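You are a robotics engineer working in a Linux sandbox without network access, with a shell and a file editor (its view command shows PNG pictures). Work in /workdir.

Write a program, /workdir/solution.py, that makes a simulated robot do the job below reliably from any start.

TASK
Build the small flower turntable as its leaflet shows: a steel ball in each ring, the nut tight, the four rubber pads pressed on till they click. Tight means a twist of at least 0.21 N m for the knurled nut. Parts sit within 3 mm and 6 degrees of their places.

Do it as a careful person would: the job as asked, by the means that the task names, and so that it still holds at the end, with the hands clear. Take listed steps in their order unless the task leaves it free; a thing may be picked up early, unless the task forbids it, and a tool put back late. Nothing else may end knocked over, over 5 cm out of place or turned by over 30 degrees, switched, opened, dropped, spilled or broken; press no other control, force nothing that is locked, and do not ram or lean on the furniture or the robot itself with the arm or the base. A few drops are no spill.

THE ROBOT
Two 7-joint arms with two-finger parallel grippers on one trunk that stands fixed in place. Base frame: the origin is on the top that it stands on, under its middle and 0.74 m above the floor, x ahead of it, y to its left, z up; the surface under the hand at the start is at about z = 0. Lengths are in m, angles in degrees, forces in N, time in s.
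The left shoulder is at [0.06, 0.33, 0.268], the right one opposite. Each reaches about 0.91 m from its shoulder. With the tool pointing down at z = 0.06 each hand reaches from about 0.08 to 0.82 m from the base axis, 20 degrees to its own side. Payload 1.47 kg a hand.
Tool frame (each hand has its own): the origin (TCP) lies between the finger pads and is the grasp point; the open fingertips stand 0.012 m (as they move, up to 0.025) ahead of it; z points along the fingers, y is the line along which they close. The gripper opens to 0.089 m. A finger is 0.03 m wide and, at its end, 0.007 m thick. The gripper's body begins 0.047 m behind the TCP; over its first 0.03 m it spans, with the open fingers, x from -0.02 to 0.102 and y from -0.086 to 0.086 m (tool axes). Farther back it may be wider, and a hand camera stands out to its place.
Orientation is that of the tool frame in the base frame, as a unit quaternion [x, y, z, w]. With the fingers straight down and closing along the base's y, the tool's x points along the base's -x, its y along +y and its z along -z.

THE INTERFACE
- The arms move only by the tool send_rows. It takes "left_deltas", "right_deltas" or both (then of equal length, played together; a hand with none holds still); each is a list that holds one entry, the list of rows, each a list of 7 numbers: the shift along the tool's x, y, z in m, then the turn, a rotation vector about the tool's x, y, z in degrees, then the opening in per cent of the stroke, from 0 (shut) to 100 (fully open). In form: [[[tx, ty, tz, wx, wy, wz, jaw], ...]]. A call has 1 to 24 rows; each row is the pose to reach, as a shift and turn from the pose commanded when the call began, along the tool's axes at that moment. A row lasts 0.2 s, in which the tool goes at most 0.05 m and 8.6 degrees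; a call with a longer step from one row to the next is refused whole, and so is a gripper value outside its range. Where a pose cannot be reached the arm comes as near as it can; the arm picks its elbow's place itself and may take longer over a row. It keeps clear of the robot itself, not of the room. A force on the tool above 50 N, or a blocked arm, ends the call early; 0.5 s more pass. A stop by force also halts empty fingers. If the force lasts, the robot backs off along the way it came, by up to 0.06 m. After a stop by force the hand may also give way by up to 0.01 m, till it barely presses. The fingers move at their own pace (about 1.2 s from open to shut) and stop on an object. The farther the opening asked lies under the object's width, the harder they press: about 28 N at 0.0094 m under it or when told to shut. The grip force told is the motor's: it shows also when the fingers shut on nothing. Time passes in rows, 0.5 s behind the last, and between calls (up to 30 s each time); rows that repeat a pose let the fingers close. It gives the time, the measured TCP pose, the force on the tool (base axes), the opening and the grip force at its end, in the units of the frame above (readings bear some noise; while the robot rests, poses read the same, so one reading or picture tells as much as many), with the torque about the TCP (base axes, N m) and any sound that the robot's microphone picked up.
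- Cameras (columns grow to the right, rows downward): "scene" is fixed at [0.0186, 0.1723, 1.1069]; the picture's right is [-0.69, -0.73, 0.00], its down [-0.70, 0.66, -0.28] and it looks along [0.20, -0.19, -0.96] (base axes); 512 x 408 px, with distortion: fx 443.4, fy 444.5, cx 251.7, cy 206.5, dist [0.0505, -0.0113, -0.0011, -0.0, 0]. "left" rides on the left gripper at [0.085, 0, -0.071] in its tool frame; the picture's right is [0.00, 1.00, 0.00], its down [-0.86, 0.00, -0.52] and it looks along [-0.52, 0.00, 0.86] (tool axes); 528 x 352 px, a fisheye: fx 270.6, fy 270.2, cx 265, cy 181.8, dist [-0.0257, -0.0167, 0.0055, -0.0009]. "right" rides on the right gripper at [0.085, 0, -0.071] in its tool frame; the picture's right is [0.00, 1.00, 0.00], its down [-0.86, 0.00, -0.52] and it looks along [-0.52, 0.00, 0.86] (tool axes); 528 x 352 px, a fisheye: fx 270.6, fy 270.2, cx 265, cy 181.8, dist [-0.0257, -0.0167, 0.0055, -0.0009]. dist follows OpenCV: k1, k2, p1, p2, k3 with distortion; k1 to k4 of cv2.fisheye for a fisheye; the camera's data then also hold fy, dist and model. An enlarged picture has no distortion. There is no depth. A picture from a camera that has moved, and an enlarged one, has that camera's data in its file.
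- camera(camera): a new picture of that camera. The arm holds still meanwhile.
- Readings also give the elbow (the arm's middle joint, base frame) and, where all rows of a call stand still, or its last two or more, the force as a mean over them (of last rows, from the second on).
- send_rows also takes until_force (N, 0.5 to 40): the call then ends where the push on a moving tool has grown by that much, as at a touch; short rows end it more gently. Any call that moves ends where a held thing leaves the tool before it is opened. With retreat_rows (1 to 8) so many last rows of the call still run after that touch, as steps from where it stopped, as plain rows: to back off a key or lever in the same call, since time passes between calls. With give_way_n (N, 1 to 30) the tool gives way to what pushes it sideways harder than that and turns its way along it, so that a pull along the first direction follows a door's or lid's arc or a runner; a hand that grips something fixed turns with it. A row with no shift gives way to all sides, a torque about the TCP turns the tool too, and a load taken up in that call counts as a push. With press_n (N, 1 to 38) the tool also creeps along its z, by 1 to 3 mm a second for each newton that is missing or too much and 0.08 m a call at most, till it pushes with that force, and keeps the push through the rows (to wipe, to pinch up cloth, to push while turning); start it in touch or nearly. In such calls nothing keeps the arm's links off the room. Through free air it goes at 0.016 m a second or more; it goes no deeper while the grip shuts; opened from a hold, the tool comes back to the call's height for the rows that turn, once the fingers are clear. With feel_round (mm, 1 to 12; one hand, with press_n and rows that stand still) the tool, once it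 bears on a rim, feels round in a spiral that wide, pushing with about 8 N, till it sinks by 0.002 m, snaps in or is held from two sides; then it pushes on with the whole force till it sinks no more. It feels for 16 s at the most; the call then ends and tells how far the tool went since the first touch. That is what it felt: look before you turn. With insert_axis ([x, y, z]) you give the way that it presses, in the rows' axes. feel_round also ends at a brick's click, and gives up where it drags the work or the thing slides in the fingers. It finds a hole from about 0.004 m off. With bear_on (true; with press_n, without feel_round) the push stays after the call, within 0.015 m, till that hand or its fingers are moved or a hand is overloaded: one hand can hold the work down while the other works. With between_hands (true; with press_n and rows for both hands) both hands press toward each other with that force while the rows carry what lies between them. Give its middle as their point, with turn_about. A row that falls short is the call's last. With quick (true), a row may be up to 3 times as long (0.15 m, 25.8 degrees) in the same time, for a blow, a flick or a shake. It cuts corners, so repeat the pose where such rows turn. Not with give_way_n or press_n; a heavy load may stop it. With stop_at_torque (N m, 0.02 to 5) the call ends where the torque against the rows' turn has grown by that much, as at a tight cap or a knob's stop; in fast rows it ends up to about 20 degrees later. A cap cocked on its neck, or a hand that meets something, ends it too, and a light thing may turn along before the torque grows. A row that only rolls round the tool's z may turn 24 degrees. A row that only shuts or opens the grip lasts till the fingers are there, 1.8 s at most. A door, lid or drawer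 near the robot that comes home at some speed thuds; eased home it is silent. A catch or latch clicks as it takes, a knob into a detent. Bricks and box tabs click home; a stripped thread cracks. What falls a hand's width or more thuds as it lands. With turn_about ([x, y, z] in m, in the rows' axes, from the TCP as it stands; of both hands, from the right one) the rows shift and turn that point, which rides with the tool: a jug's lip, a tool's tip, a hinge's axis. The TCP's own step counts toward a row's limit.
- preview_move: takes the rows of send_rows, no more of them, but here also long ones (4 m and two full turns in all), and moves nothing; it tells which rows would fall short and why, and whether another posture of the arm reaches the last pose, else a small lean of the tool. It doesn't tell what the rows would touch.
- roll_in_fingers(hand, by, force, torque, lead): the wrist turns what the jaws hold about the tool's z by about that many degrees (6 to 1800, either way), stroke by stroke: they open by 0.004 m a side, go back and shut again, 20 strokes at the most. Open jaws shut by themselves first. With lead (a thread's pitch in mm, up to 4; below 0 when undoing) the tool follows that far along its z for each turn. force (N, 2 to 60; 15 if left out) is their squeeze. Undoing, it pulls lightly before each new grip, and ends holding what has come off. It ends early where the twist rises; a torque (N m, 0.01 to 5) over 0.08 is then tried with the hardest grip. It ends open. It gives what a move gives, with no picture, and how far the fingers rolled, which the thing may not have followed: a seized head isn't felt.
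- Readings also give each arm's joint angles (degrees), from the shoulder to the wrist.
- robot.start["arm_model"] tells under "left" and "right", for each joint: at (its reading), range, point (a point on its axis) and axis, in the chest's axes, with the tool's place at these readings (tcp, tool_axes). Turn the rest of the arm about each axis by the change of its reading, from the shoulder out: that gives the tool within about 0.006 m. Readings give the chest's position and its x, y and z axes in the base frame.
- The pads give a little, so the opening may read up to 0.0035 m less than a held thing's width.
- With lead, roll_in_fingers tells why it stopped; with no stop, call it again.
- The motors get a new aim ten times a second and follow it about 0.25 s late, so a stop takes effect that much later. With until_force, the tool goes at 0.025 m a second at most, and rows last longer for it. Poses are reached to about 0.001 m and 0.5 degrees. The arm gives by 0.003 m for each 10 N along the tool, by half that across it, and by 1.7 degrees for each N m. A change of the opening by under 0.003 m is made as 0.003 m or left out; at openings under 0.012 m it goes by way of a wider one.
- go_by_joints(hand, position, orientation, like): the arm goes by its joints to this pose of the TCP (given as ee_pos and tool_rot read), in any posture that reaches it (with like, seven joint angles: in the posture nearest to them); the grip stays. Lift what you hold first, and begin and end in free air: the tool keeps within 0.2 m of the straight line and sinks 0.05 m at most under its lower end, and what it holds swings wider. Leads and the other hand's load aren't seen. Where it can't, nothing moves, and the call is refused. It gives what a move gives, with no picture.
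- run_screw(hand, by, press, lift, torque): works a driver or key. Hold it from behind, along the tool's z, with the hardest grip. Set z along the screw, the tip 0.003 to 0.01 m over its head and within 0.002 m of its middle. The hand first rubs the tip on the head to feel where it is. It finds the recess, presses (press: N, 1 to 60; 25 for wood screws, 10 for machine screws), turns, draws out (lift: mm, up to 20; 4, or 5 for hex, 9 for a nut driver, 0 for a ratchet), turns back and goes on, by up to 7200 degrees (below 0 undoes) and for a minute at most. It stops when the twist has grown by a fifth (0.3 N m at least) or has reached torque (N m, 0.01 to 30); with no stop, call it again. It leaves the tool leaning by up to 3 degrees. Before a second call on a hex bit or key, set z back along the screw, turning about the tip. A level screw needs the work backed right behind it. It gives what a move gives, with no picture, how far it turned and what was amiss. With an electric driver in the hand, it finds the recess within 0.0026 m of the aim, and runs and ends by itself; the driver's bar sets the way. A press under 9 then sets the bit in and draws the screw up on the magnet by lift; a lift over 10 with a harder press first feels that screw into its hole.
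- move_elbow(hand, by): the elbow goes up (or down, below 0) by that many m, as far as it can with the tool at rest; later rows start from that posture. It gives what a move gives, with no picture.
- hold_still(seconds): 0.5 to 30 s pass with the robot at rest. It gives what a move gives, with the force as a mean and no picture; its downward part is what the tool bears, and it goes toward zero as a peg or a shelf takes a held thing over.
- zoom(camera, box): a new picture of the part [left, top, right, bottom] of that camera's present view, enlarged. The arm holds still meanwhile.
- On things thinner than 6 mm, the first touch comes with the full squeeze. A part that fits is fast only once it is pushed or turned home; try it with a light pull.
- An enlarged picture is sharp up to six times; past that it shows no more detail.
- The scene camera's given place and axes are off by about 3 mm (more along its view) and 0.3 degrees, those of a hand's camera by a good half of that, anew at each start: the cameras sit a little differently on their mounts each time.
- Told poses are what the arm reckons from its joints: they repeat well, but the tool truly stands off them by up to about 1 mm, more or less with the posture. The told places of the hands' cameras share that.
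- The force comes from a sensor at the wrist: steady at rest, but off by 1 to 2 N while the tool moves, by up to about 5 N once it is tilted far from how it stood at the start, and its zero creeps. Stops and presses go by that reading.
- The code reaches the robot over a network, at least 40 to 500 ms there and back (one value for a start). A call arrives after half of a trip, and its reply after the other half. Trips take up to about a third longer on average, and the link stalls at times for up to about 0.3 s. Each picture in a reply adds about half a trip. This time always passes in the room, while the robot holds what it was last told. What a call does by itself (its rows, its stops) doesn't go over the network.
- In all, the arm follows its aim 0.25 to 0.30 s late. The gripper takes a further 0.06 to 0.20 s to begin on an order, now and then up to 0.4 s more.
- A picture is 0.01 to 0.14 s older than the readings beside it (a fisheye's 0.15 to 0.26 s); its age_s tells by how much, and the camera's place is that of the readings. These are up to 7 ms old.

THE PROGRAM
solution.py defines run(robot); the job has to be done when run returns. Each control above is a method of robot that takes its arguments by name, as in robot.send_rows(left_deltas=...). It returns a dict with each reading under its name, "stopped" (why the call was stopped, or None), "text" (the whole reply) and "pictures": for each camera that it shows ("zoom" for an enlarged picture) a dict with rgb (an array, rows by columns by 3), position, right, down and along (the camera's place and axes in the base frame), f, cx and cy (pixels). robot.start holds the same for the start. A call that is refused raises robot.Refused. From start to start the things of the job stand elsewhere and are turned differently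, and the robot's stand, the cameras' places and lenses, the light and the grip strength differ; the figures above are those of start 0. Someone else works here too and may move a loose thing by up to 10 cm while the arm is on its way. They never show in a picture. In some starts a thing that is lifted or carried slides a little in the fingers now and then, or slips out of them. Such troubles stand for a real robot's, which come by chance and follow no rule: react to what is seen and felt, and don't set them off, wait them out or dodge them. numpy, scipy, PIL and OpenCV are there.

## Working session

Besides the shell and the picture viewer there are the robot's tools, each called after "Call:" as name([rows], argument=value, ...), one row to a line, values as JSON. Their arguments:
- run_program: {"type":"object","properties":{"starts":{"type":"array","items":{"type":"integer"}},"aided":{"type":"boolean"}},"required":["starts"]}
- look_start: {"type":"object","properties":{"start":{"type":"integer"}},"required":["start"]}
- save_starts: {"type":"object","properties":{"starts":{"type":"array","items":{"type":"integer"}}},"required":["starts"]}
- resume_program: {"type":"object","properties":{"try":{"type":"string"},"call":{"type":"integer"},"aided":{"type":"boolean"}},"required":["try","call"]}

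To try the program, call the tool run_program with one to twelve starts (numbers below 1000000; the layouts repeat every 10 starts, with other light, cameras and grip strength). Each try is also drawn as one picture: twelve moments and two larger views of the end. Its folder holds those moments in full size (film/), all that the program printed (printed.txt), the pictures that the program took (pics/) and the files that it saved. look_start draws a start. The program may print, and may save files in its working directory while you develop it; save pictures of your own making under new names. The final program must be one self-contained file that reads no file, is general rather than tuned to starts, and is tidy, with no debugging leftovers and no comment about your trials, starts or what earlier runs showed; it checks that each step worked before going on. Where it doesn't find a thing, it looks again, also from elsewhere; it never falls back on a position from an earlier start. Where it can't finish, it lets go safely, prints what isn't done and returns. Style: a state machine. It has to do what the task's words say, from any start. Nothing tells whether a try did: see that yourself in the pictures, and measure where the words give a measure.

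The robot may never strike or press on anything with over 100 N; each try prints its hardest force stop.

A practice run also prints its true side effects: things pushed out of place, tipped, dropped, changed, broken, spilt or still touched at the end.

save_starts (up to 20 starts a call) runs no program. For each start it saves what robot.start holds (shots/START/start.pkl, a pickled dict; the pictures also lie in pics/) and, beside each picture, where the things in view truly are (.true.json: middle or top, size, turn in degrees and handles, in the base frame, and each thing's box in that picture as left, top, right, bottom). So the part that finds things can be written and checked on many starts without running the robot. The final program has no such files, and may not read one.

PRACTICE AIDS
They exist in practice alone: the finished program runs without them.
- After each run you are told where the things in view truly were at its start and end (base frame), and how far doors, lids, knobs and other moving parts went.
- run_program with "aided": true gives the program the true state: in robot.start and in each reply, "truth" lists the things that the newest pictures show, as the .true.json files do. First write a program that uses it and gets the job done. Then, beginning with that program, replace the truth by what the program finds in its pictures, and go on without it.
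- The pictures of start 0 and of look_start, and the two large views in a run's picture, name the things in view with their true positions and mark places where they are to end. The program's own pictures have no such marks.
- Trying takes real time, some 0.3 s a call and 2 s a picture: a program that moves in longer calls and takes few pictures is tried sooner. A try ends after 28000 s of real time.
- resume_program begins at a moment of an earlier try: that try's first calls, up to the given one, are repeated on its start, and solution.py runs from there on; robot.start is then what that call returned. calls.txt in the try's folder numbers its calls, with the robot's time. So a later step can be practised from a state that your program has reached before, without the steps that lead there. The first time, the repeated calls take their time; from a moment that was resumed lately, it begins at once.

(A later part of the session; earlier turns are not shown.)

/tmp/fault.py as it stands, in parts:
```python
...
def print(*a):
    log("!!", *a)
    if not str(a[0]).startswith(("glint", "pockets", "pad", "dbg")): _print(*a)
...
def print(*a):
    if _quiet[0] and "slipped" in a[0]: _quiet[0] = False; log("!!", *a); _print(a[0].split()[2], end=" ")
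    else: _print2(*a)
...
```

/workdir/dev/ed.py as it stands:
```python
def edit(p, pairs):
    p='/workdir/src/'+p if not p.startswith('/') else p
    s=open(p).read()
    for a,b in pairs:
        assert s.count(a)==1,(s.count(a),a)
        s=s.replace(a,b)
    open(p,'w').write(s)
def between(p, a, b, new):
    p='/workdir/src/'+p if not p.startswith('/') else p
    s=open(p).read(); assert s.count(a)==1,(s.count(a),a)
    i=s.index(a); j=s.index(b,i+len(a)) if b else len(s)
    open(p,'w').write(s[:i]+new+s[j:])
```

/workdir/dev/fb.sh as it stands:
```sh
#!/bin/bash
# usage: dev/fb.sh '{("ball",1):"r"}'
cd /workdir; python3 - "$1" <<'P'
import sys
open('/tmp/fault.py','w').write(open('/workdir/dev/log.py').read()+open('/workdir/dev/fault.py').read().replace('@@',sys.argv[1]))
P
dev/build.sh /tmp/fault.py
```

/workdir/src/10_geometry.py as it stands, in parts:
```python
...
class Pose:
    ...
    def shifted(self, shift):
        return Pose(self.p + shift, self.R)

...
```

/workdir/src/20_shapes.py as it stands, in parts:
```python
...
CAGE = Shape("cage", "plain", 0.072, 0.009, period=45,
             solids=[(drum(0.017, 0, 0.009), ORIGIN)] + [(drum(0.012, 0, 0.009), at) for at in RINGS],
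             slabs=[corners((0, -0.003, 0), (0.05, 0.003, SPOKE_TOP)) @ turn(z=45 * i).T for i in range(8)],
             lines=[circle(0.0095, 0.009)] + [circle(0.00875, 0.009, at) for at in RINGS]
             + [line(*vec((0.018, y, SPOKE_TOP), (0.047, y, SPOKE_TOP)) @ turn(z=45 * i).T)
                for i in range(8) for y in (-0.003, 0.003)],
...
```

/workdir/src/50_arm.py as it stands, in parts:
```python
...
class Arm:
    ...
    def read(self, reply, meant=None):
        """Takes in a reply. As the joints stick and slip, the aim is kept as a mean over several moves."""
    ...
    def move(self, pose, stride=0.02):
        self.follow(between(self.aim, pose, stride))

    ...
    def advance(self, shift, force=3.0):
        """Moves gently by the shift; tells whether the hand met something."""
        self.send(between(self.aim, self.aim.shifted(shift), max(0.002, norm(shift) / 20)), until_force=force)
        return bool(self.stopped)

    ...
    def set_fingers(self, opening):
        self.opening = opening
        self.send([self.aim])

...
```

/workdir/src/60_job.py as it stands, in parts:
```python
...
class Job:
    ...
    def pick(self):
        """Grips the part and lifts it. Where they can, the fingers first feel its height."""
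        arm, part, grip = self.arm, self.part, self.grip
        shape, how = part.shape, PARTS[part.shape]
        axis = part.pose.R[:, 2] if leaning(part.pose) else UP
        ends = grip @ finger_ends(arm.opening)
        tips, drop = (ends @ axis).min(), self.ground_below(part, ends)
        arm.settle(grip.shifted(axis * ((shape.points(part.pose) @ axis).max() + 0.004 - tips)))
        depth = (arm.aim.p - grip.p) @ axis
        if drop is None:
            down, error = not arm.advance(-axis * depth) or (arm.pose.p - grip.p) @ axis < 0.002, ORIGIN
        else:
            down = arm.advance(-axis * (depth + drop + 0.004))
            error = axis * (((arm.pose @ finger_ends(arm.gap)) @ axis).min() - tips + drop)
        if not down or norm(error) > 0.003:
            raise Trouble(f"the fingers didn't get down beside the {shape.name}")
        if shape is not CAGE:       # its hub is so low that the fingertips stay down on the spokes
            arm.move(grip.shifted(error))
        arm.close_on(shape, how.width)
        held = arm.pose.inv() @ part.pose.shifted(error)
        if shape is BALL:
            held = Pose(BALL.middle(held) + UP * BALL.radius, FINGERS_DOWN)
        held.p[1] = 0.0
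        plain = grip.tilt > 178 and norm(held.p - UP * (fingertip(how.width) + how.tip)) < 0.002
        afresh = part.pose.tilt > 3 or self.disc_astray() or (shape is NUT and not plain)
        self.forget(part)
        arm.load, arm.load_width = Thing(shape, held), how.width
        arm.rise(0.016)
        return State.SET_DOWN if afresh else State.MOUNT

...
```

```bash
cd /workdir; python3 - <<'E'
exec(open('dev/ed.py').read())
edit('60_job.py',[("""        if shape is not CAGE:       # its hub is so low that the fingertips stay down on the spokes
            arm.move(grip.shifted(error))
""","""        arm.move(grip.shifted(error))
        if shape is CAGE:       # its hub is so low that the fingertips, nearly shut, go down on the spokes again
            arm.set_fingers(how.width + 0.002)
            arm.advance(-axis * 0.004)
""")])
E
dev/fb.sh '{"bush":(3,0.2),"washer":(3,0.3),"nut":(3,0.3),"stop":"nut"}'; cat dev/fault.py
```

```text
1883 solution.py


# ---- development: drops parts on purpose.  FAULTS: name -> (drops, lowest share); "stop": name ends the try once that is on
import random as _random
FAULTS = @@
_rng = [None]; _count = {}; _job = [None]; _mounting = [False]
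_travel, _follow, _mount, _inspect = Arm.travel, Arm.follow, Job.mount, Job.inspect
def _f_mount(self):
    _job[0] = self; _mounting[0] = True
    try: return _mount(self)
    finally: _mounting[0] = False
def _f_inspect(self):
    out = _inspect(self)
    if any(s.name == FAULTS.get("stop") and len(self.mounted[s]) == PARTS[s].count for s in PARTS):
        _print("STOP: reached"); self.undone = lambda: []; return State.FINISHED
    return out
def _f_travel(self, goal, terrain):
    self.fault = None
    if self.load and _mounting[0]:
        name = self.load.shape.name
        n = _count[name] = _count.get(name, 0) + 1
        if _rng[0] is None: _rng[0] = _random.Random(str(self.robot.start["left_ee_pos"]) + str(FAULTS) + str(self.robot.start["pictures"]["scene"]["f"]))
        drops, low = FAULTS.get(name, (0, 0))
        if n <= drops: self.fault = _rng[0].uniform(low, 1); _job[0].tries = _job[0].steps = 0
    return _travel(self, goal, terrain)
def _f_follow(self, path):
    share, self.fault = getattr(self, "fault", None), None
    if share is None: return _follow(self, path)
    k = min(len(path), max(1, int(share * len(path)) + 2))
    if k > 24: _follow(self, path[:k - 24])
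    poses = path[max(0, k - 24):k]
    steps = [self.aim.inv() @ pose for pose in poses]
    rows = [[*s.p.tolist(), *turn_vector(s.R).tolist(), float(np.clip(100 * (self.opening if i < len(steps) - 3 else self.load_width + 0.012) / STROKE, 0, 100))] for i, s in enumerate(steps)]
    load, self.load = self.load, None
    self.read(self.call("send_rows", **{f"{self.side}_deltas": [rows]}), poses[-1])
    log(f"!! FAULT {load.shape.name} share {share:.2f} at {(self.pose @ load.pose).p * 1000} t={_T[0]}")
    self.load = load; _quiet[0] = True
    self.send([self.aim])
_quiet = [False]; _print2 = print
def print(*a):
    if _quiet[0] and "slipped" in a[0]: _quiet[0] = False; log("!!", *a); _print(a[0].split()[2], end=" ")
    else: _print2(*a)
Arm.travel, Arm.follow, Job.mount, Job.inspect = _f_travel, _f_follow, _f_mount, _f_inspect
```

Call:
run_program(starts=[20,22,23,28,25])

```text
start 20: the program ran to its end; ended at 984 s after 606 calls; force stops 0; side effects: none; picture: runs/038_start20/film.png
truly, at the start (base frame, m): green spindle base middle [0.258, 0.118, 0.035], turned -81.0 degrees; brass bush middle [0.428, 0.004, 0.015], turned -106.0 degrees; ball cage middle [0.259, -0.103, 0.005], turned -79.0 degrees; steel ball middle [0.149, -0.256, 0.019], turned -95.0 degrees; steel ball middle [0.191, -0.26, 0.019], turned -95.0 degrees; steel ball middle [0.233, -0.263, 0.019], turned -95.0 degrees; steel ball middle [0.275, -0.267, 0.019], turned -95.0 degrees; steel ball middle [0.146, -0.298, 0.019], turned -95.0 degrees; steel ball middle [0.188, -0.302, 0.019], turned -95.0 degrees; steel ball middle [0.229, -0.305, 0.019], turned -95.0 degrees; steel ball middle [0.271, -0.309, 0.019], turned -95.0 degrees; plywood disc middle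 [0.265, 0.382, 0.012], turned -100.0 degrees; thick washer middle [0.422, -0.065, 0.004], turned -100.0 degrees; knurled nut middle [0.429, -0.149, 0.006], turned -58.0 degrees; rubber pad middle [0.402, 0.201, 0.013], turned -77.0 degrees; rubber pad middle [0.446, 0.329, 0.013], turned -95.0 degrees
truly, at the end (base frame, m): green spindle base middle [0.258, 0.118, 0.035], turned -80.0 degrees; brass bush middle [0.258, 0.119, 0.035], turned -75.0 degrees; ball cage middle [0.258, 0.119, 0.025], turned -60.0 degrees; plywood disc middle [0.258, 0.119, 0.047], turned -150.0 degrees; thick washer middle [0.277, 0.096, 0.039], turned -135.0 degrees; knurled nut middle [0.429, -0.149, 0.006], turned -58.0 degrees; rubber pad middle [0.402, 0.201, 0.013], turned -77.0 degrees; rubber pad middle [0.446, 0.329, 0.013], turned -95.0 degrees; rubber pad middle [0.54, 0.339, 0.013], turned -101.0 degrees; rubber pad middle [0.505, 0.437, 0.013], turned -67.0 degrees; potted bay middle [0.294, -0.497, 0.253], turned 0.0 degrees; bay pot middle [0.3, -0.508, 0.138], turned 0.0 degrees
bush bush bush washer washer washer SEARCH: the washer is nowhere to be seen.
SEARCH: the washer is nowhere to be seen.
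SEARCH: the washer is nowhere to be seen.
SEARCH: the washer is nowhere to be seen.
Not done: washer (1 to go), nut (1 to go), pad (4 to go), tightening the nut, pressing the pads home.

start 22: the program ran to its end; ended at 928 s after 620 calls; force stops 0; side effects: none; picture: runs/038_start22/film.png
truly, at the start (base frame, m): green spindle base middle [0.311, -0.052, 0.035], turned -88.0 degrees; brass bush middle [0.478, -0.138, 0.015], turned -96.0 degrees; ball cage middle [0.3, -0.25, 0.005], turned -86.0 degrees; steel ball middle [0.295, -0.376, 0.019], turned -130.0 degrees; steel ball middle [0.327, -0.402, 0.019], turned -130.0 degrees; steel ball middle [0.36, -0.429, 0.019], turned -130.0 degrees; steel ball middle [0.392, -0.456, 0.019], turned -130.0 degrees; steel ball middle [0.268, -0.408, 0.019], turned -130.0 degrees; steel ball middle [0.3, -0.435, 0.019], turned -130.0 degrees; steel ball middle [0.333, -0.462, 0.019], turned -130.0 degrees; steel ball middle [0.365, -0.488, 0.019], turned -130.0 degrees; plywood disc middle [0.301, 0.227, 0.012], turned -104.0 degrees; thick washer middle [0.478, -0.179, 0.004], turned -91.0 degrees; knurled nut middle [0.482, -0.303, 0.006], turned -106.0 degrees; rubber pad middle [0.464, 0.024, 0.013], turned -112.0 degrees; rubber pad middle [0.48, 0.189, 0.013], turned -91.0 degrees
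truly, at the end (base frame, m): green spindle base middle [0.311, -0.052, 0.035], turned -88.0 degrees; brass bush middle [0.311, -0.051, 0.035], turned -98.0 degrees; ball cage middle [0.312, -0.051, 0.025], turned -52.0 degrees; plywood disc middle [0.31, -0.052, 0.047], turned -143.0 degrees; thick washer middle [0.326, -0.08, 0.039], turned 62.0 degrees; knurled nut middle [0.482, -0.303, 0.006], turned -106.0 degrees; rubber pad middle [0.464, 0.024, 0.013], turned -112.0 degrees; rubber pad middle [0.48, 0.189, 0.013], turned -91.0 degrees; rubber pad middle [0.536, 0.151, 0.013], turned -118.0 degrees; rubber pad middle [0.511, 0.253, 0.013], turned -78.0 degrees; potted bay middle [0.344, -0.647, 0.253], turned 0.0 degrees
bush bush bush washer SEARCH: the washer is nowhere to be seen.
SEARCH: the washer is nowhere to be seen.
SEARCH: the washer is nowhere to be seen.
SEARCH: the washer is nowhere to be seen.
Not done: washer (1 to go), nut (1 to go), pad (4 to go), tightening the nut, pressing the pads home.

start 23: the program ran to its end; ended at 985 s after 527 calls; force stops 0; side effects: none; picture: runs/038_start23/film.png
truly, at the start (base frame, m): green spindle base middle [0.244, 0.066, 0.035], turned -98.0 degrees; brass bush middle [0.389, -0.062, 0.015], turned -69.0 degrees; ball cage middle [0.159, -0.139, 0.005], turned -82.0 degrees; steel ball middle [0.209, -0.354, 0.019], turned -61.0 degrees; steel ball middle [0.245, -0.334, 0.019], turned -61.0 degrees; steel ball middle [0.282, -0.313, 0.019], turned -61.0 degrees; steel ball middle [0.319, -0.293, 0.019], turned -61.0 degrees; steel ball middle [0.229, -0.391, 0.019], turned -61.0 degrees; steel ball middle [0.266, -0.371, 0.019], turned -61.0 degrees; steel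 ball middle [0.302, -0.35, 0.019], turned -61.0 degrees; steel ball middle [0.339, -0.33, 0.019], turned -61.0 degrees; plywood disc middle [0.234, 0.31, 0.012], turned -85.0 degrees; thick washer middle [0.329, -0.2, 0.004], turned -79.0 degrees; knurled nut middle [0.383, -0.193, 0.006], turned -65.0 degrees; rubber pad middle [0.454, 0.203, 0.013], turned -66.0 degrees; rubber pad middle [0.379, 0.225, 0.013], turned -126.0 degrees
truly, at the end (base frame, m): green spindle base middle [0.244, 0.066, 0.035], turned -98.0 degrees; brass bush middle [0.244, 0.066, 0.035], turned -84.0 degrees; ball cage middle [0.244, 0.067, 0.025], turned -74.0 degrees; plywood disc middle [0.245, 0.065, 0.047], turned -119.0 degrees; thick washer middle [0.244, 0.066, 0.053], turned -46.0 degrees; knurled nut middle [0.251, 0.044, 0.059], turned -67.0 degrees; rubber pad middle [0.454, 0.203, 0.013], turned -66.0 degrees; rubber pad middle [0.379, 0.225, 0.013], turned -126.0 degrees; rubber pad middle [0.524, 0.254, 0.013], turned -120.0 degrees; rubber pad middle [0.4, 0.284, 0.013], turned -61.0 degrees; potted bay middle [0.294, -0.547, 0.253], turned 0.0 degrees; bay pot middle [0.3, -0.558, 0.138], turned 0.0 degrees
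bush bush bush washer washer washer nut nut nut SEARCH: the nut is nowhere to be seen.
STOP: reached
The turntable is built.

start 28: the program ran to its end; ended at 979 s after 627 calls; force stops 0; side effects: none; picture: runs/038_start28/film.png
truly, at the start (base frame, m): green spindle base middle [0.24, 0.13, 0.035], turned -93.0 degrees; brass bush middle [0.428, -0.002, 0.015], turned -87.0 degrees; ball cage middle [0.228, -0.09, 0.005], turned -86.0 degrees; steel ball middle [0.254, -0.252, 0.019], turned -74.0 degrees; steel ball middle [0.294, -0.24, 0.019], turned -74.0 degrees; steel ball middle [0.334, -0.229, 0.019], turned -74.0 degrees; steel ball middle [0.374, -0.217, 0.019], turned -74.0 degrees; steel ball middle [0.265, -0.293, 0.019], turned -74.0 degrees; steel ball middle [0.306, -0.281, 0.019], turned -74.0 degrees; steel ball middle [0.346, -0.269, 0.019], turned -74.0 degrees; steel ball middle [0.386, -0.257, 0.019], turned -74.0 degrees; plywood disc middle [0.28, 0.356, 0.012], turned -93.0 degrees; thick washer middle [0.347, -0.052, 0.004], turned -115.0 degrees; knurled nut middle [0.41, -0.131, 0.006], turned -94.0 degrees; rubber pad middle [0.389, 0.207, 0.013], turned -98.0 degrees; rubber pad middle [0.428, 0.328, 0.013], turned -76.0 degrees
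truly, at the end (base frame, m): green spindle base middle [0.24, 0.13, 0.035], turned -93.0 degrees; brass bush middle [0.24, 0.13, 0.035], turned 159.0 degrees; ball cage middle [0.24, 0.131, 0.025], turned -60.0 degrees; plywood disc middle [0.24, 0.131, 0.047], turned -104.0 degrees; thick washer middle [0.273, 0.074, 0.052], turned -75.0 degrees; knurled nut middle [0.41, -0.131, 0.006], turned -94.0 degrees; rubber pad middle [0.389, 0.207, 0.013], turned -98.0 degrees; rubber pad middle [0.428, 0.328, 0.013], turned -76.0 degrees; rubber pad middle [0.41, 0.38, 0.013], turned -90.0 degrees; rubber pad middle [0.488, 0.382, 0.013], turned -76.0 degrees; potted bay middle [0.294, -0.497, 0.253], turned 0.0 degrees; bay pot middle [0.3, -0.508, 0.138], turned 0.0 degrees
bush The bush isn't where it was; looking for it.
bush bush washer washer SEARCH: the washer is nowhere to be seen.
SEARCH: the washer is nowhere to be seen.
SEARCH: the washer is nowhere to be seen.
SEARCH: the washer is nowhere to be seen.
Not done: washer (1 to go), nut (1 to go), pad (4 to go), tightening the nut, pressing the pads home.

start 25: the program ran to its end; ended at 891 s after 489 calls; force stops 0; side effects: none; picture: runs/038_start25/film.png
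truly, at the start (base frame, m): green spindle base middle [0.367, -0.041, 0.035], turned -81.0 degrees; brass bush middle [0.458, -0.18, 0.015], turned -90.0 degrees; ball cage middle [0.237, -0.248, 0.005], turned -84.0 degrees; steel ball middle [0.315, -0.386, 0.019], turned -90.0 degrees; steel ball middle [0.357, -0.386, 0.019], turned -90.0 degrees; steel ball middle [0.399, -0.385, 0.019], turned -90.0 degrees; steel ball middle [0.441, -0.385, 0.019], turned -90.0 degrees; steel ball middle [0.315, -0.428, 0.019], turned -90.0 degrees; steel ball middle [0.357, -0.428, 0.019], turned -90.0 degrees; steel ball middle [0.399, -0.427, 0.019], turned -90.0 degrees; steel ball middle [0.441, -0.427, 0.019], turned -90.0 degrees; plywood disc middle [0.314, 0.212, 0.012], turned -83.0 degrees; thick washer middle [0.381, -0.292, 0.004], turned -98.0 degrees; knurled nut middle [0.501, -0.287, 0.006], turned -99.0 degrees; rubber pad middle [0.459, 0.106, 0.013], turned -95.0 degrees; rubber pad middle [0.457, 0.177, 0.013], turned -77.0 degrees
truly, at the end (base frame, m): green spindle base middle [0.367, -0.041, 0.035], turned -81.0 degrees; brass bush middle [0.367, -0.041, 0.035], turned -138.0 degrees; ball cage middle [0.366, -0.041, 0.025], turned -62.0 degrees; steel ball middle [0.315, -0.386, 0.019], turned -90.0 degrees; steel ball middle [0.357, -0.386, 0.019], turned -90.0 degrees; steel ball middle [0.399, -0.385, 0.019], turned -90.0 degrees; steel ball middle [0.441, -0.385, 0.019], turned -90.0 degrees; steel ball middle [0.315, -0.428, 0.019], turned -90.0 degrees; steel ball middle [0.357, -0.428, 0.019], turned -90.0 degrees; steel ball middle [0.399, -0.427, 0.019], turned -90.0 degrees; steel ball middle [0.52, -0.419, 0.008], turned -88.0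 degrees; plywood disc middle [0.314, 0.212, 0.012], turned -83.0 degrees; thick washer middle [0.381, -0.292, 0.004], turned -98.0 degrees; knurled nut middle [0.501, -0.287, 0.006], turned -99.0 degrees; rubber pad middle [0.459, 0.106, 0.013], turned -95.0 degrees; rubber pad middle [0.457, 0.177, 0.013], turned -77.0 degrees
bush bush bush MOUNT: the bush slipped out of the fingers.
MOUNT: the cage slipped out of the fingers.
PICK: the fingers didn't close on the cage.
MOUNT: there is no room or reach for the hand.
MOUNT: there is no room or reach for the hand.
MOUNT: there is no room or reach for the hand.
MOUNT: there is no room or reach for the hand.
MOUNT: there is no room or reach for the hand.
MOUNT: there is no room or reach for the hand.
MOUNT: there is no room or reach for the hand.
MOUNT: there is no room or reach for the hand.
MOUNT: there is no room or reach for the hand.
MOUNT: there is no room or reach for the hand.
MOUNT: there is no room or reach for the hand.
MOUNT: there is no room or reach for the hand.
MOUNT: there is no room or reach for the hand.
MOUNT: there is no room or reach for the hand.
MOUNT: there is no room or reach for the hand.
MOUNT: there is no room or reach for the hand.
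MOUNT: there is no room or reach for the hand.
MOUNT: there is no room or reach for the hand.
MOUNT: there is no room or reach for the hand.
MOUNT: there is no room or reach for the hand.
Not done: ball (8 to go), disc (1 to go), washer (1 to go), nut (1 to go), pad (4 to go), tightening the nut, pressing the pads home.
```

```bash
cd /workdir; grep -n "!!\|^==" runs/038_start25/log.txt | sed -n 1,75p | cut -c1-120 | awk '{printf "%s ; ", $0} NR%3==0 {print ""}'; grep -n "walls" runs/038_start25/log.txt
```

```text
1:== survey bush t=0.0 ; 27:== calibrate bush t=25.7 ; 45:== calibrate bush t=81.1 ; 
65:== calibrate bush t=113.6 ; 66:== inspect bush t=113.6 ; 70:== approach bush t=115.7 ; 
73:== pick bush t=119.0 ; 80:== mount bush t=129.2 ; 82:!! FAULT bush share 0.35 at [ 455.65 -179.29   19.92] t=130.0 ; 
84:!! MOUNT: the bush slipped out of the fingers. ; 85:== recover bush t=130.9 ; 88:== calibrate bush t=134.0 ; 
89:== inspect bush t=134.0 ; 93:== approach bush t=136.3 ; 94:== search bush t=136.3 ; 
117:== approach bush t=145.3 ; 120:== pick bush t=152.4 ; 127:== mount bush t=162.6 ; 
129:!! FAULT bush share 0.61 at [388.75 -74.9   72.95] t=165.4 ; 131:!! MOUNT: the bush slipped out of the fingers. ; 132:== recover bush t=166.7 ; 
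135:== calibrate bush t=169.2 ; 136:== inspect bush t=169.2 ; 140:== approach bush t=170.9 ; 
141:== search bush t=170.9 ; 163:== approach bush t=177.4 ; 166:== pick bush t=183.2 ; 
173:== mount bush t=193.7 ; 175:!! FAULT bush share 0.99 at [366.03 -42.06 100.17] t=195.9 ; 177:!! MOUNT: the bush slipped out of the fingers. ; 
178:== recover bush t=197.2 ; 179:== calibrate bush t=197.2 ; 180:== inspect bush t=197.2 ; 
184:== approach bush t=198.5 ; 185:== search bush t=198.5 ; 208:== approach bush t=205.6 ; 
211:== pick bush t=211.8 ; 217:== mount bush t=221.3 ; 219:!! MOUNT: the bush slipped out of the fingers. ; 
220:== recover bush t=222.6 ; 223:== calibrate bush t=225.0 ; 224:== inspect bush t=225.0 ; 
228:== approach bush t=226.3 ; 229:== search bush t=226.3 ; 252:== approach bush t=232.8 ; 
255:== pick bush t=239.1 ; 263:== mount bush t=250.2 ; 273:== inspect bush t=262.8 ; 
277:== approach cage t=264.6 ; 280:== inspect cage t=269.2 ; 288:== approach cage t=273.4 ; 
291:== pick cage t=279.8 ; 300:== mount cage t=289.9 ; 302:!! MOUNT: the cage slipped out of the fingers. ; 
303:== recover cage t=293.7 ; 306:== calibrate cage t=296.1 ; 307:== inspect cage t=296.1 ; 
316:== approach cage t=298.6 ; 317:== search cage t=298.6 ; 326:== approach cage t=308.5 ; 
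329:== pick cage t=314.0 ; 337:!! PICK: the fingers didn't close on the cage. ; 338:== recover cage t=323.2 ; 
341:== calibrate cage t=326.4 ; 342:== inspect cage t=326.4 ; 347:== approach ball t=327.9 ; 
350:== inspect ball t=335.5 ; 362:== approach ball t=339.6 ; 373:== pick ball t=344.3 ; 
381:== mount ball t=353.5 ; 382:!! MOUNT: there is no room or reach for the hand. ; 383:== recover ball t=353.5 ; 
385:== set_down ball t=355.3 ; 390:== inspect ball t=363.3 ; 402:== approach ball t=367.4 ; 
26:    walls (np.float64(-0.6499999999999999), np.float64(0.5540000000000012))
```

View /workdir/runs/038_start25/film.png

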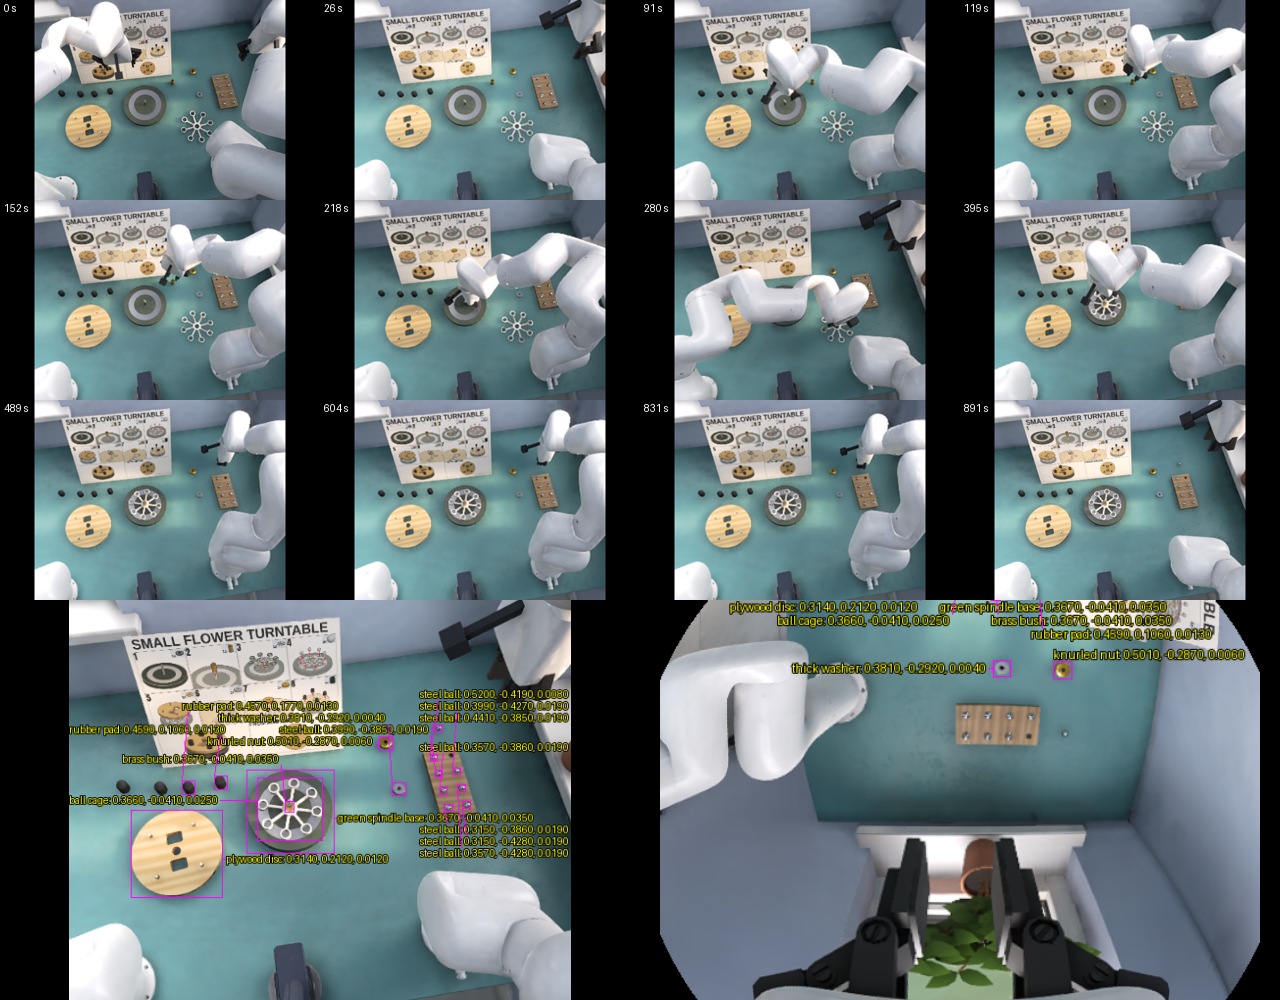

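```bash
cd /workdir; for s in 20 22 28 23; do d=runs/038_start$s; n=$(grep -n "FAULT" $d/log.txt | tail -1); echo "$s $n"; l=${n%%:*}; sed -n "$l,\$p" $d/log.txt | grep "fit#" | head -2; done; cat dev/mont.py; cat /tmp/slips.py | head -30
```

```text
20 693:!! FAULT washer share 0.75 at [262.78 112.63 100.19] t=689.8
    fit#157 disc score 1.00 at [258.08 119.    36.89] moved [0.22 0.26 0.21] yaw 30.5 tilt 0.0
    fit#158 washer score 0.19 at [257.23 118.92  49.47] moved [-0.85 -0.08 -0.21] yaw 0.0 tilt 0.0
22 704:!! FAULT washer share 0.97 at [310.6  -52.21 100.46] t=613.8
    fit#221 disc score 1.00 at [309.17 -53.08  36.57] moved [ 0.78 -0.6  -0.  ] yaw 36.5 tilt 0.0
    fit#222 washer score 0.21 at [310.24 -53.02  50.24] moved [1.06 0.06 0.67] yaw 0.0 tilt 0.0
28 760:!! FAULT washer share 0.64 at [249.94 116.41  96.03] t=692.8
    fit#227 disc score 0.95 at [240.67 131.3   37.23] moved [-0.77  0.51  0.21] yaw 75.6 tilt 0.0
    fit#228 washer score 0.24 at [241.51 131.93  49.81] moved [ 0.84  0.63 -0.21] yaw 0.0 tilt 0.0
23 789:!! FAULT nut share 0.80 at [244.93  66.6  100.02] t=882.2
    fit#163 disc score 0.95 at [244.7   64.78  36.51] moved [-0.32  0.27 -0.21] yaw -119.1 tilt 0.0
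    fit#164 nut score 0.44 at [245.37  66.44  58.04] moved [0.67 1.66 0.31] yaw 0.0 tilt 0.0
import sys
from PIL import Image, ImageDraw
import numpy as np
def mont(files,out,cols=3,gain=1.0,size=528):
    rows=(len(files)+cols-1)//cols
    ims=[Image.open(f).convert('RGB') for f in files]
    ims=[im.resize((size,int(im.height*size/im.width))) for im in ims]
    h=max(im.height for im in ims)
    W=Image.new('RGB',(size*cols,h*rows))
    for i,(f,im) in enumerate(zip(files,ims)):
        if gain!=1: im=Image.fromarray((255*(np.array(im)/255.)**(1/gain)).astype('uint8'))
        ImageDraw.Draw(im).text((3,3),f.split('/')[-1],fill=(255,255,0))
        W.paste(im,(size*(i%cols),h*(i//cols)))
    W.save(out)
if __name__=='__main__':
    mont(sys.argv[5:],sys.argv[1],int(sys.argv[2]),float(sys.argv[3]),int(sys.argv[4]))
import glob,re
n=0
for f in sorted(glob.glob('/workdir/runs/*/log.txt')):
    L=open(f).read().splitlines(); n+=1
    for i,l in enumerate(L):
        if l.startswith('!!') and ('slipped' in l or 'shifted' in l) and not any('FAULT' in m for m in L[max(0,i-3):i]):
            calls=[m for m in L[:i] if re.match(r'\s+\d+\.\d [lr] ',m)]
            j=max(k for k in range(i) if L[k].startswith('== pick'))
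            seq=[m for m in L[j:i] if re.match(r'\s+\d+\.\d [lr] ',m)]
            k=max(k for k,m in enumerate(seq) if ' n=1 ' in m and k<len(seq)-1) if len(seq)>1 else 0
            print(f.split('/')[3],l[3:50])
            for m in seq[-3:]: print('     ',re.sub(r' F=.*out=\S+','',m)[:150])
print(n)
```

```bash
cd /workdir; python3 dev/mont.py /tmp/m.png 4 1.2 400 runs/038_start20/f157_disc.jpg runs/038_start22/f221_disc.jpg runs/038_start28/f227_disc.jpg runs/038_start23/f163_disc.jpg; python3 /tmp/slips.py | cut -c1-110 | tail -120
```

```text
020_start24 MOUNT: the nut slipped out of the fingers.
         565.1 r send_ n=1  p=[ 450.  -287.5   26.1] gap=29.3  
         566.4 r send_ n=2  p=[ 449.5 -287.1   42.4] gap=28.9  
         567.5 r send_ n=14  p=[ 448.7 -284.3   44.7] gap=18.8 stopped in row 1 (right hand): the held thing l
023_start22 PICK: the washer slipped out of the fingers.
         475.9 r send_ n=1  p=[ 476.6 -178.9   26.3] gap=40.3  
         477.4 r send_ n=1  p=[ 476.7 -178.9   26.3] gap=26.1  
         478.8 r send_ n=2  p=[ 476.7 -179.    41.3] gap=17.2 stopped in row 2 (right hand): the held thing le
024_start29 MOUNT: the washer slipped out of the fingers.
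         456.7 r send_ n=1  p=[ 339.1 -114.6   26.4] gap=27.6  
         457.7 r send_ n=2  p=[ 338.4 -114.1   42.5] gap=27.6  
         460.8 r send_ n=12  p=[247.8  72.4 124.9] gap=17.6 stopped in row 12 (right hand): the held thing lef
026_start21 MOUNT: the cage slipped out of the fingers.
         180.1 l send_ n=1  p=[242.5  12.6  82.6] gap=32.9  
         181.5 l send_ n=18 {'until_force': 4.0} p=[242.6  12.4  79.7] gap=32.9 stopped in row 4 (left hand): 
         191.1 l send_ n=2 {'press_n': 8, 'feel_round': 2} p=[240.9  15.7  54.1] gap=21.1 stopped in row 2 (le
027_start22 MOUNT: the disc slipped out of the fingers.
         814.4 l send_ n=1  p=[240.4 140.9  26.3] gap=36.0  
         815.4 l send_ n=2  p=[239.3 140.4  42.3] gap=36.0  
         817.0 l send_ n=12  p=[262.4  80.3  82.9] gap=25.7 stopped in row 5 (left hand): the held thing left 
028_start34 MOUNT: the washer slipped out of the fingers.
         513.6 r send_ n=1  p=[ 444.  -232.4   26.5] gap=27.9  
         514.8 r send_ n=2  p=[ 443.7 -232.5   42.3] gap=27.9  
         516.8 r send_ n=12  p=[ 411.9 -151.7   92.4] gap=17.3 stopped in row 6 (right hand): the held thing l
030_start29 MOUNT: the disc slipped out of the fingers.
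         482.2 r send_ n=1  p=[249.  289.   26.6] gap=36.0  
         483.2 r send_ n=2  p=[248.6 288.4  42.6] gap=36.0  
         485.3 r send_ n=13  p=[248.4 189.1 103.2] gap=25.2 stopped in row 7 (right hand): the held thing left
031_start20 PICK: the bush slipped out of the fingers.
         134.3 r send_ n=1  p=[425.3   5.4  37.1] gap=32.0  
         135.8 r send_ n=1  p=[425.4   5.3  36.9] gap=17.9  
         137.3 r send_ n=2  p=[426.4   5.1  53.7] gap=8.3 stopped in row 2 (right hand): the held thing left t
031_start20 PICK: the cage slipped out of the fingers.
         244.4 l send_ n=1  p=[ 258.6 -102.3   31.2] gap=41.9  
         245.9 l send_ n=1  p=[ 258.4 -103.1   31.8] gap=32.8  
         247.0 l send_ n=2  p=[ 258.7 -102.4   47.3] gap=22.7 stopped in row 2 (left hand): the held thing lef
032_start23 MOUNT: the cage slipped out of the fingers.
         209.2 r send_ n=12  p=[244.3  66.1 111. ] gap=34.1  
         210.2 r send_ n=1  p=[244.2  65.8 111.1] gap=34.1  
         211.4 r send_ n=1  p=[244.8  64.9 109.9] gap=24.0 stopped in row 1 (right hand): the held thing left 
032_start25 SET_DOWN: the bush slipped out of the fingers.
         172.7 r send_ n=1  p=[ 450.  -154.6   29.7] gap=16.9  
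         173.8 r send_ n=2  p=[ 449.5 -154.7   46. ] gap=16.9  
         177.0 r send_ n=15  p=[ 451.7 -211.6   68.6] gap=8.3 stopped in row 12 (right hand): the held thing l
032_start25 MOUNT: the bush slipped out of the fingers.
         246.7 r send_ n=1  p=[ 439.9 -224.    37.1] gap=16.9  
         247.8 r send_ n=2  p=[ 439.7 -223.8   53.8] gap=16.9  
         250.5 r send_ n=12  p=[372.2 -57.1 129.7] gap=7.9 stopped in row 11 (right hand): the held thing left
032_start31 MOUNT: the cage slipped out of the fingers.
         218.6 l send_ n=1  p=[ 204.1 -203.5   30.8] gap=32.7  
         219.6 l send_ n=2  p=[ 203.6 -203.5   47. ] gap=32.7  
         221.4 l send_ n=13  p=[ 219.5 -114.1   66.2] gap=23.1 stopped in row 6 (left hand): the held thing le
034_start34 MOUNT: the cage slipped out of the fingers.
         249.3 r send_ n=1  p=[ 299.8 -220.2   31.3] gap=32.6  
         250.5 r send_ n=2  p=[ 299.6 -220.    47.5] gap=32.6  
         252.6 r send_ n=12  p=[ 337.2 -130.1  111.4] gap=23.5 stopped in row 7 (right hand): the held thing l
034_start34 MOUNT: the cage slipped out of the fingers.
         412.0 r send_ n=1  p=[ 299.9 -220.    31.3] gap=32.6  
         413.2 r send_ n=2  p=[ 299.3 -220.3   46.7] gap=32.6  
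         415.2 r send_ n=12  p=[ 333.4 -139.2  107.7] gap=23.5 stopped in row 7 (right hand): the held thing l
035_start31 PICK: the cage slipped out of the fingers.
         209.2 r send_ n=1  p=[ 220.6 -117.4   43.7] gap=41.9  
         210.7 r send_ n=1  p=[ 220.6 -117.4   43.9] gap=34.0  
         212.0 r send_ n=2  p=[ 220.5 -117.2   59. ] gap=23.1 stopped in row 2 (right hand): the held thing le
036_start34 MOUNT: the disc slipped out of the fingers.
         880.9 l send_ n=1  p=[279.7 139.8  26.3] gap=36.0  
         882.0 l send_ n=2  p=[279.6 139.4  43.3] gap=34.7  
         882.9 l send_ n=14  p=[279.6 139.2  45.1] gap=25.5 stopped in row 1 (left hand): the held thing left 
037_start22 SET_DOWN: the bush slipped out of the fingers.
         193.8 r send_ n=1  p=[331.3 -18.8  50. ] gap=16.8  
         194.9 r send_ n=2  p=[331.1 -19.2  65.6] gap=15.8  
         195.8 r send_ n=21  p=[330.9 -18.9  67.5] gap=7.6 stopped in row 1 (right hand): the held thing left 
038_start25 MOUNT: the bush slipped out of the fingers.
         220.2 r send_ n=1  p=[380.2 -63.9  56.3] gap=18.0  
         221.3 r send_ n=2  p=[380.3 -64.1  73.2] gap=18.0  
         222.6 r send_ n=13  p=[378.7 -61.6 117.8] gap=6.8 stopped in row 4 (right hand): the held thing left 
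038_start25 MOUNT: the cage slipped out of the fingers.
         288.8 l send_ n=1  p=[ 237.6 -248.2   31.3] gap=32.8  
         289.9 l send_ n=2  p=[ 237.2 -248.1   46.3] gap=32.8  
         293.7 l send_ n=14  p=[369.  -42.1 109.9] gap=21.6 stopped in row 14 (left hand): the held thing left
67
```

View /tmp/m.png

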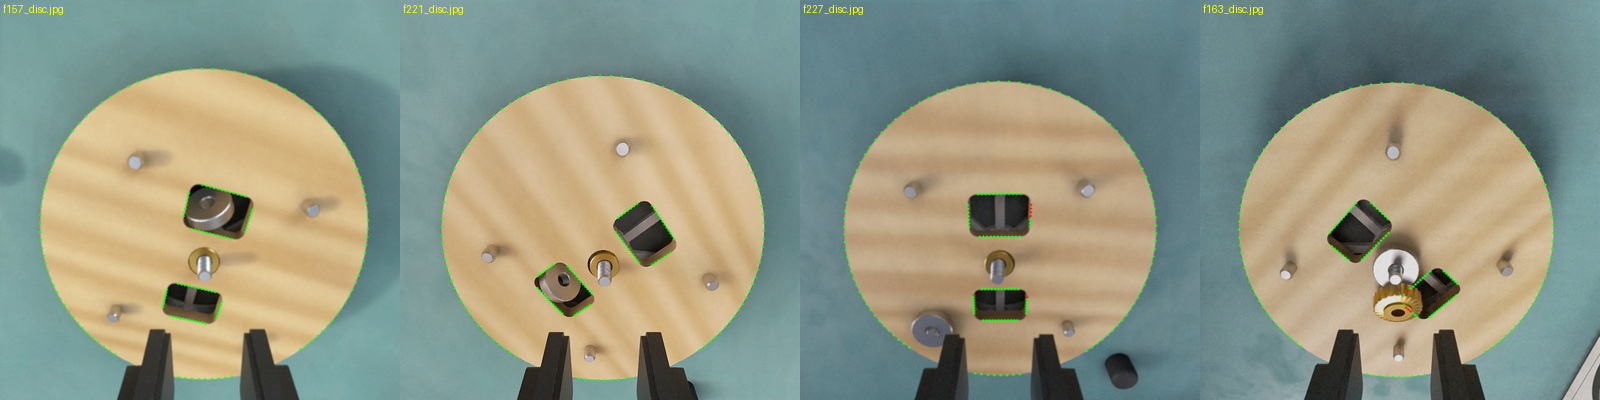

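```bash
cd /workdir; sed -n '789,$p' runs/038_start23/log.txt | grep -v "^ *[0-9.]* [lr] " | cut -c1-130 | head -70
```

```text
!! FAULT nut share 0.80 at [244.93  66.6  100.02] t=882.2
!! MOUNT: the nut slipped out of the fingers.
== recover nut t=883.6
== calibrate nut t=886.0
== inspect nut t=886.0
    fit#163 disc score 0.95 at [244.7   64.78  36.51] moved [-0.32  0.27 -0.21] yaw -119.1 tilt 0.0
    fit#164 nut score 0.44 at [245.37  66.44  58.04] moved [0.67 1.66 0.31] yaw 0.0 tilt 0.0
    fit#165 nut score 0.31 at [245.06  66.09  61.  ] moved [0.36 1.31 0.28] yaw 0.0 tilt 0.0
    fit#166 nut score 0.29 at [245.46  64.59  64.01] moved [ 0.76 -0.2   0.29] yaw 0.0 tilt 0.0
    fit#167 nut score 0.26 at [244.93  65.52  66.6 ] moved [ 0.23  0.73 -0.13] yaw 0.0 tilt 0.0
    fit#168 nut score 0.23 at [244.92  64.19  69.93] moved [ 0.22 -0.59  0.21] yaw 0.0 tilt 0.0
== approach nut t=887.3
== search nut t=887.3
    fit#169 nut score 0.61 at [251.68  40.89  47.88] moved [-0.52 -0.31 -0.12] yaw 0.0 tilt 0.0
    fit#170 nut score 0.49 at [251.45  44.92  47.8 ] moved [-0.05  0.22 -0.2 ] yaw 0.0 tilt 0.0
    fit#171 nut score 0.35 at [254.04  43.79  48.36] moved [-0.26  0.49  0.36] yaw 0.0 tilt 0.0
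    fit#172 nut score 0.61 at [251.67  40.89  47.87] moved [-1.93  0.39 -0.13] yaw 0.0 tilt 0.0
    fit#173 nut score 0.59 at [252.    39.6   37.75] moved [  0.32  -1.29 -10.13] yaw 0.0 tilt 3.8
    fit#174 nut score 0.56 at [251.73  45.42  48.16] moved [0.05 0.33 0.16] yaw 0.0 tilt 0.0
    fit#175 nut score 0.47 at [252.37  38.07  47.93] moved [-0.71 -0.72 -0.07] yaw 0.0 tilt 0.0
    fit#176 nut score 0.58 at [250.11  46.91  48.44] moved [ 0.53 -0.28  0.44] yaw 0.0 tilt 0.0
    fit#177 nut score 0.46 at [252.53  41.32  47.33] moved [ 0.85  0.43 -0.67] yaw 0.0 tilt 0.0
    fit#178 nut score 0.64 at [250.22  44.88  48.99] moved [ 0.11 -2.03  0.55] yaw 0.0 tilt 4.9
    fit#179 nut score 0.58 at [250.98  40.59  47.6 ] moved [-0.52 -0.21 -0.4 ] yaw 0.0 tilt 0.0
    fit#180 nut score 0.46 at [251.79  44.89  48.46] moved [0.29 0.59 0.46] yaw 0.0 tilt 0.0
    fit#181 nut score 0.34 at [254.51  43.6   48.05] moved [-0.49  0.    0.05] yaw 0.0 tilt 0.0
    fit#182 nut score 0.47 at [251.24  45.17  48.48] moved [ 0.44 -1.23  0.48] yaw 0.0 tilt 0.0
    fit#183 nut score 0.61 at [250.18  40.52  46.76] moved [-0.8  -0.07 -0.84] yaw 0.0 tilt 3.6
    fit#184 nut score 0.59 at [251.77  45.64  49.  ] moved [0.09 1.55 1.  ] yaw 0.0 tilt 0.0
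    fit#185 nut score 0.49 at [252.59  38.63  48.23] moved [ 0.21 -0.56  0.23] yaw 0.0 tilt 0.0
    fit#186 nut score 0.56 at [251.05  47.    48.56] moved [0.07 0.11 0.56] yaw 0.0 tilt 0.0
    fit#187 nut score 0.41 at [251.57  41.62  47.87] moved [ 0.59  1.03 -0.13] yaw 0.0 tilt 0.0
    fit#188 nut score 0.59 at [250.4   44.95  49.18] moved [-1.37 -0.69  0.18] yaw 0.0 tilt 5.7
!! SEARCH: the nut is nowhere to be seen.
== recover nut t=973.2
== calibrate nut t=973.2
== inspect nut t=973.2
    fit#189 disc score 0.92 at [244.68  64.31  36.18] moved [-0.02 -0.47 -0.54] yaw -119.3 tilt 0.0
    fit#190 nut score 0.52 at [244.54  65.28  57.57] moved [-0.14  0.97 -0.15] yaw 0.0 tilt 0.0
!! The turntable is built.
```

```bash
cd /workdir; cat dev/v.py; python3 - <<'E'
import glob,re,collections
S=collections.defaultdict(list)
for f in sorted(glob.glob('/workdir/runs/03[0-8]_*/log.txt')):
    L=open(f).read().split('== ')
    for a,b in zip(L,L[1:]):
        if b.startswith('inspect'):
            kind=b.split()[1]
            sc=[float(m) for m in re.findall(r'fit#\d+ %s score (\S+)'%kind,b)]
            if sc and kind in('bush','cage','washer','nut'):
                ok=a.split()[0] in('mount','tighten')
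                S[kind,ok].append(max(sc[1:] if kind=='cage' and len(sc)>1 else sc) if kind!='cage' else sc[-1])
for k in sorted(S): v=sorted(S[k]); print(k,len(v),v[:8] if k[1] else v[-10:])
E
```

```text
import sys,json,glob,pickle,time,os
exec(''.join(open(f).read() for f in sorted(glob.glob('/workdir/src/*.py'))))
np.set_printoptions(precision=4,suppress=True,linewidth=170)
def load(f):
    if f.endswith('.pkl'): return pickle.load(open(f,'rb'))
    d=json.load(open(f[:-4]+'.json')); d['rgb']=cv2.imread(f)[:,:,::-1].copy(); return d
def truth(s):
    T=[]
    for f in glob.glob(f'/workdir/shots/{s}/pics/*.true.json'):
        for t in json.load(open(f))['things']:
            if not any(t['name']==u['name'] and t['centre']==u['centre'] for u in T): T.append(t)
    B=np.array([t['centre'] for t in T if t['name']=='steel ball'])
    if len(B)==8 and not any(t['name']=='ball block' for t in T):
        c=B.mean(0); ax=np.linalg.svd((B-c)[:,:2])[2][1]
        T.append(dict(name='ball block',centre=[c[0],c[1],0.007],foot_top_z=[0,0.014],yaw=bearing(ax)))
    return T
NAMES={'base':'green spindle base','bush':'brass bush','cage':'ball cage','ball':'steel ball','ball block':'ball block','disc':'plywood disc','washer':'thick washer','nut':'knurled nut','pad':'rubber pad'}
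def overlay(pic,items,k=1.0,gain=1.0):
    im=(255*(pic.rgb[:,:,::-1]/255)**(1/gain)).astype('u1'); im=cv2.resize(im,None,fx=k,fy=k,interpolation=cv2.INTER_CUBIC)
    for shape,pose in items:
        pts,px,ac,found=pic.find_edges(shape,pose,0.0005)
        for (u,v),f in zip(pic.project(pose@pts),found):
            cv2.circle(im,(int(((u+.5)*k-.5)*16),int(((v+.5)*k-.5)*16)),14,(0,255,0) if f else (0,0,255),-1,cv2.LINE_AA,4)
    return im
def sheet(ims,cols,size,name='/tmp/m.png',labels=None):
    ims=[cv2.resize(i,(size,size*i.shape[0]//i.shape[1]),interpolation=cv2.INTER_AREA) for i in ims]; h=max(i.shape[0] for i in ims)
    W=np.zeros((h*((len(ims)+cols-1)//cols),size*cols,3),'u1')
    for n,i in enumerate(ims):
        if labels: cv2.putText(i,str(labels[n]),(3,13),0,0.45,(0,255,255),1,cv2.LINE_AA)
        W[h*(n//cols):h*(n//cols)+i.shape[0],size*(n%cols):size*(n%cols+1)]=i
    cv2.imwrite(name,W)
def residuals(S,pose,p,w=0.001):
    res={}
    pts,px,ac,ok=p.find_edges(S,pose,w)
    pr=p.project(pose@pts); out=unit(p.project(pose@(pts+1e-4*unit(pts*(1,1,0))))-pr)
    d=((px-pr)*out).sum(1)/p.pixels_per_metre(pose.p)*1000
    for q,dd,o in zip(pts,d,ok):
        if o: res.setdefault((float(round(norm(q[:2])*1000,1)),float(round(q[2]*1000,1))),[]).append(dd)
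    return {a:(len(b),round(float(np.median(b)),2)) for a,b in sorted(res.items()) if len(b)>8}
('bush', False) 86 [0.27, 0.27, 0.27, 0.28, 0.28, 0.28, 0.29, 0.29, 0.32, 0.73]
('bush', True) 29 [0.66, 0.66, 0.67, 0.68, 0.68, 0.68, 0.69, 0.69]
('cage', False) 83 [0.2, 0.2, 0.2, 0.21, 0.21, 0.22, 0.24, 0.25, 0.8, 0.87]
('cage', True) 25 [0.82, 0.82, 0.82, 0.83, 0.83, 0.84, 0.85, 0.85]
('nut', False) 13 [0.31, 0.32, 0.32, 0.32, 0.33, 0.35, 0.39, 0.42, 0.44, 0.52]
('nut', True) 10 [0.69, 0.69, 0.73, 0.76, 0.77, 0.78, 0.8, 0.81]
('washer', False) 44 [0.25, 0.26, 0.26, 0.26, 0.27, 0.27, 0.28, 0.29, 0.29, 0.31]
('washer', True) 11 [0.59, 0.6, 0.62, 0.64, 0.64, 0.69, 0.7, 0.72]
```

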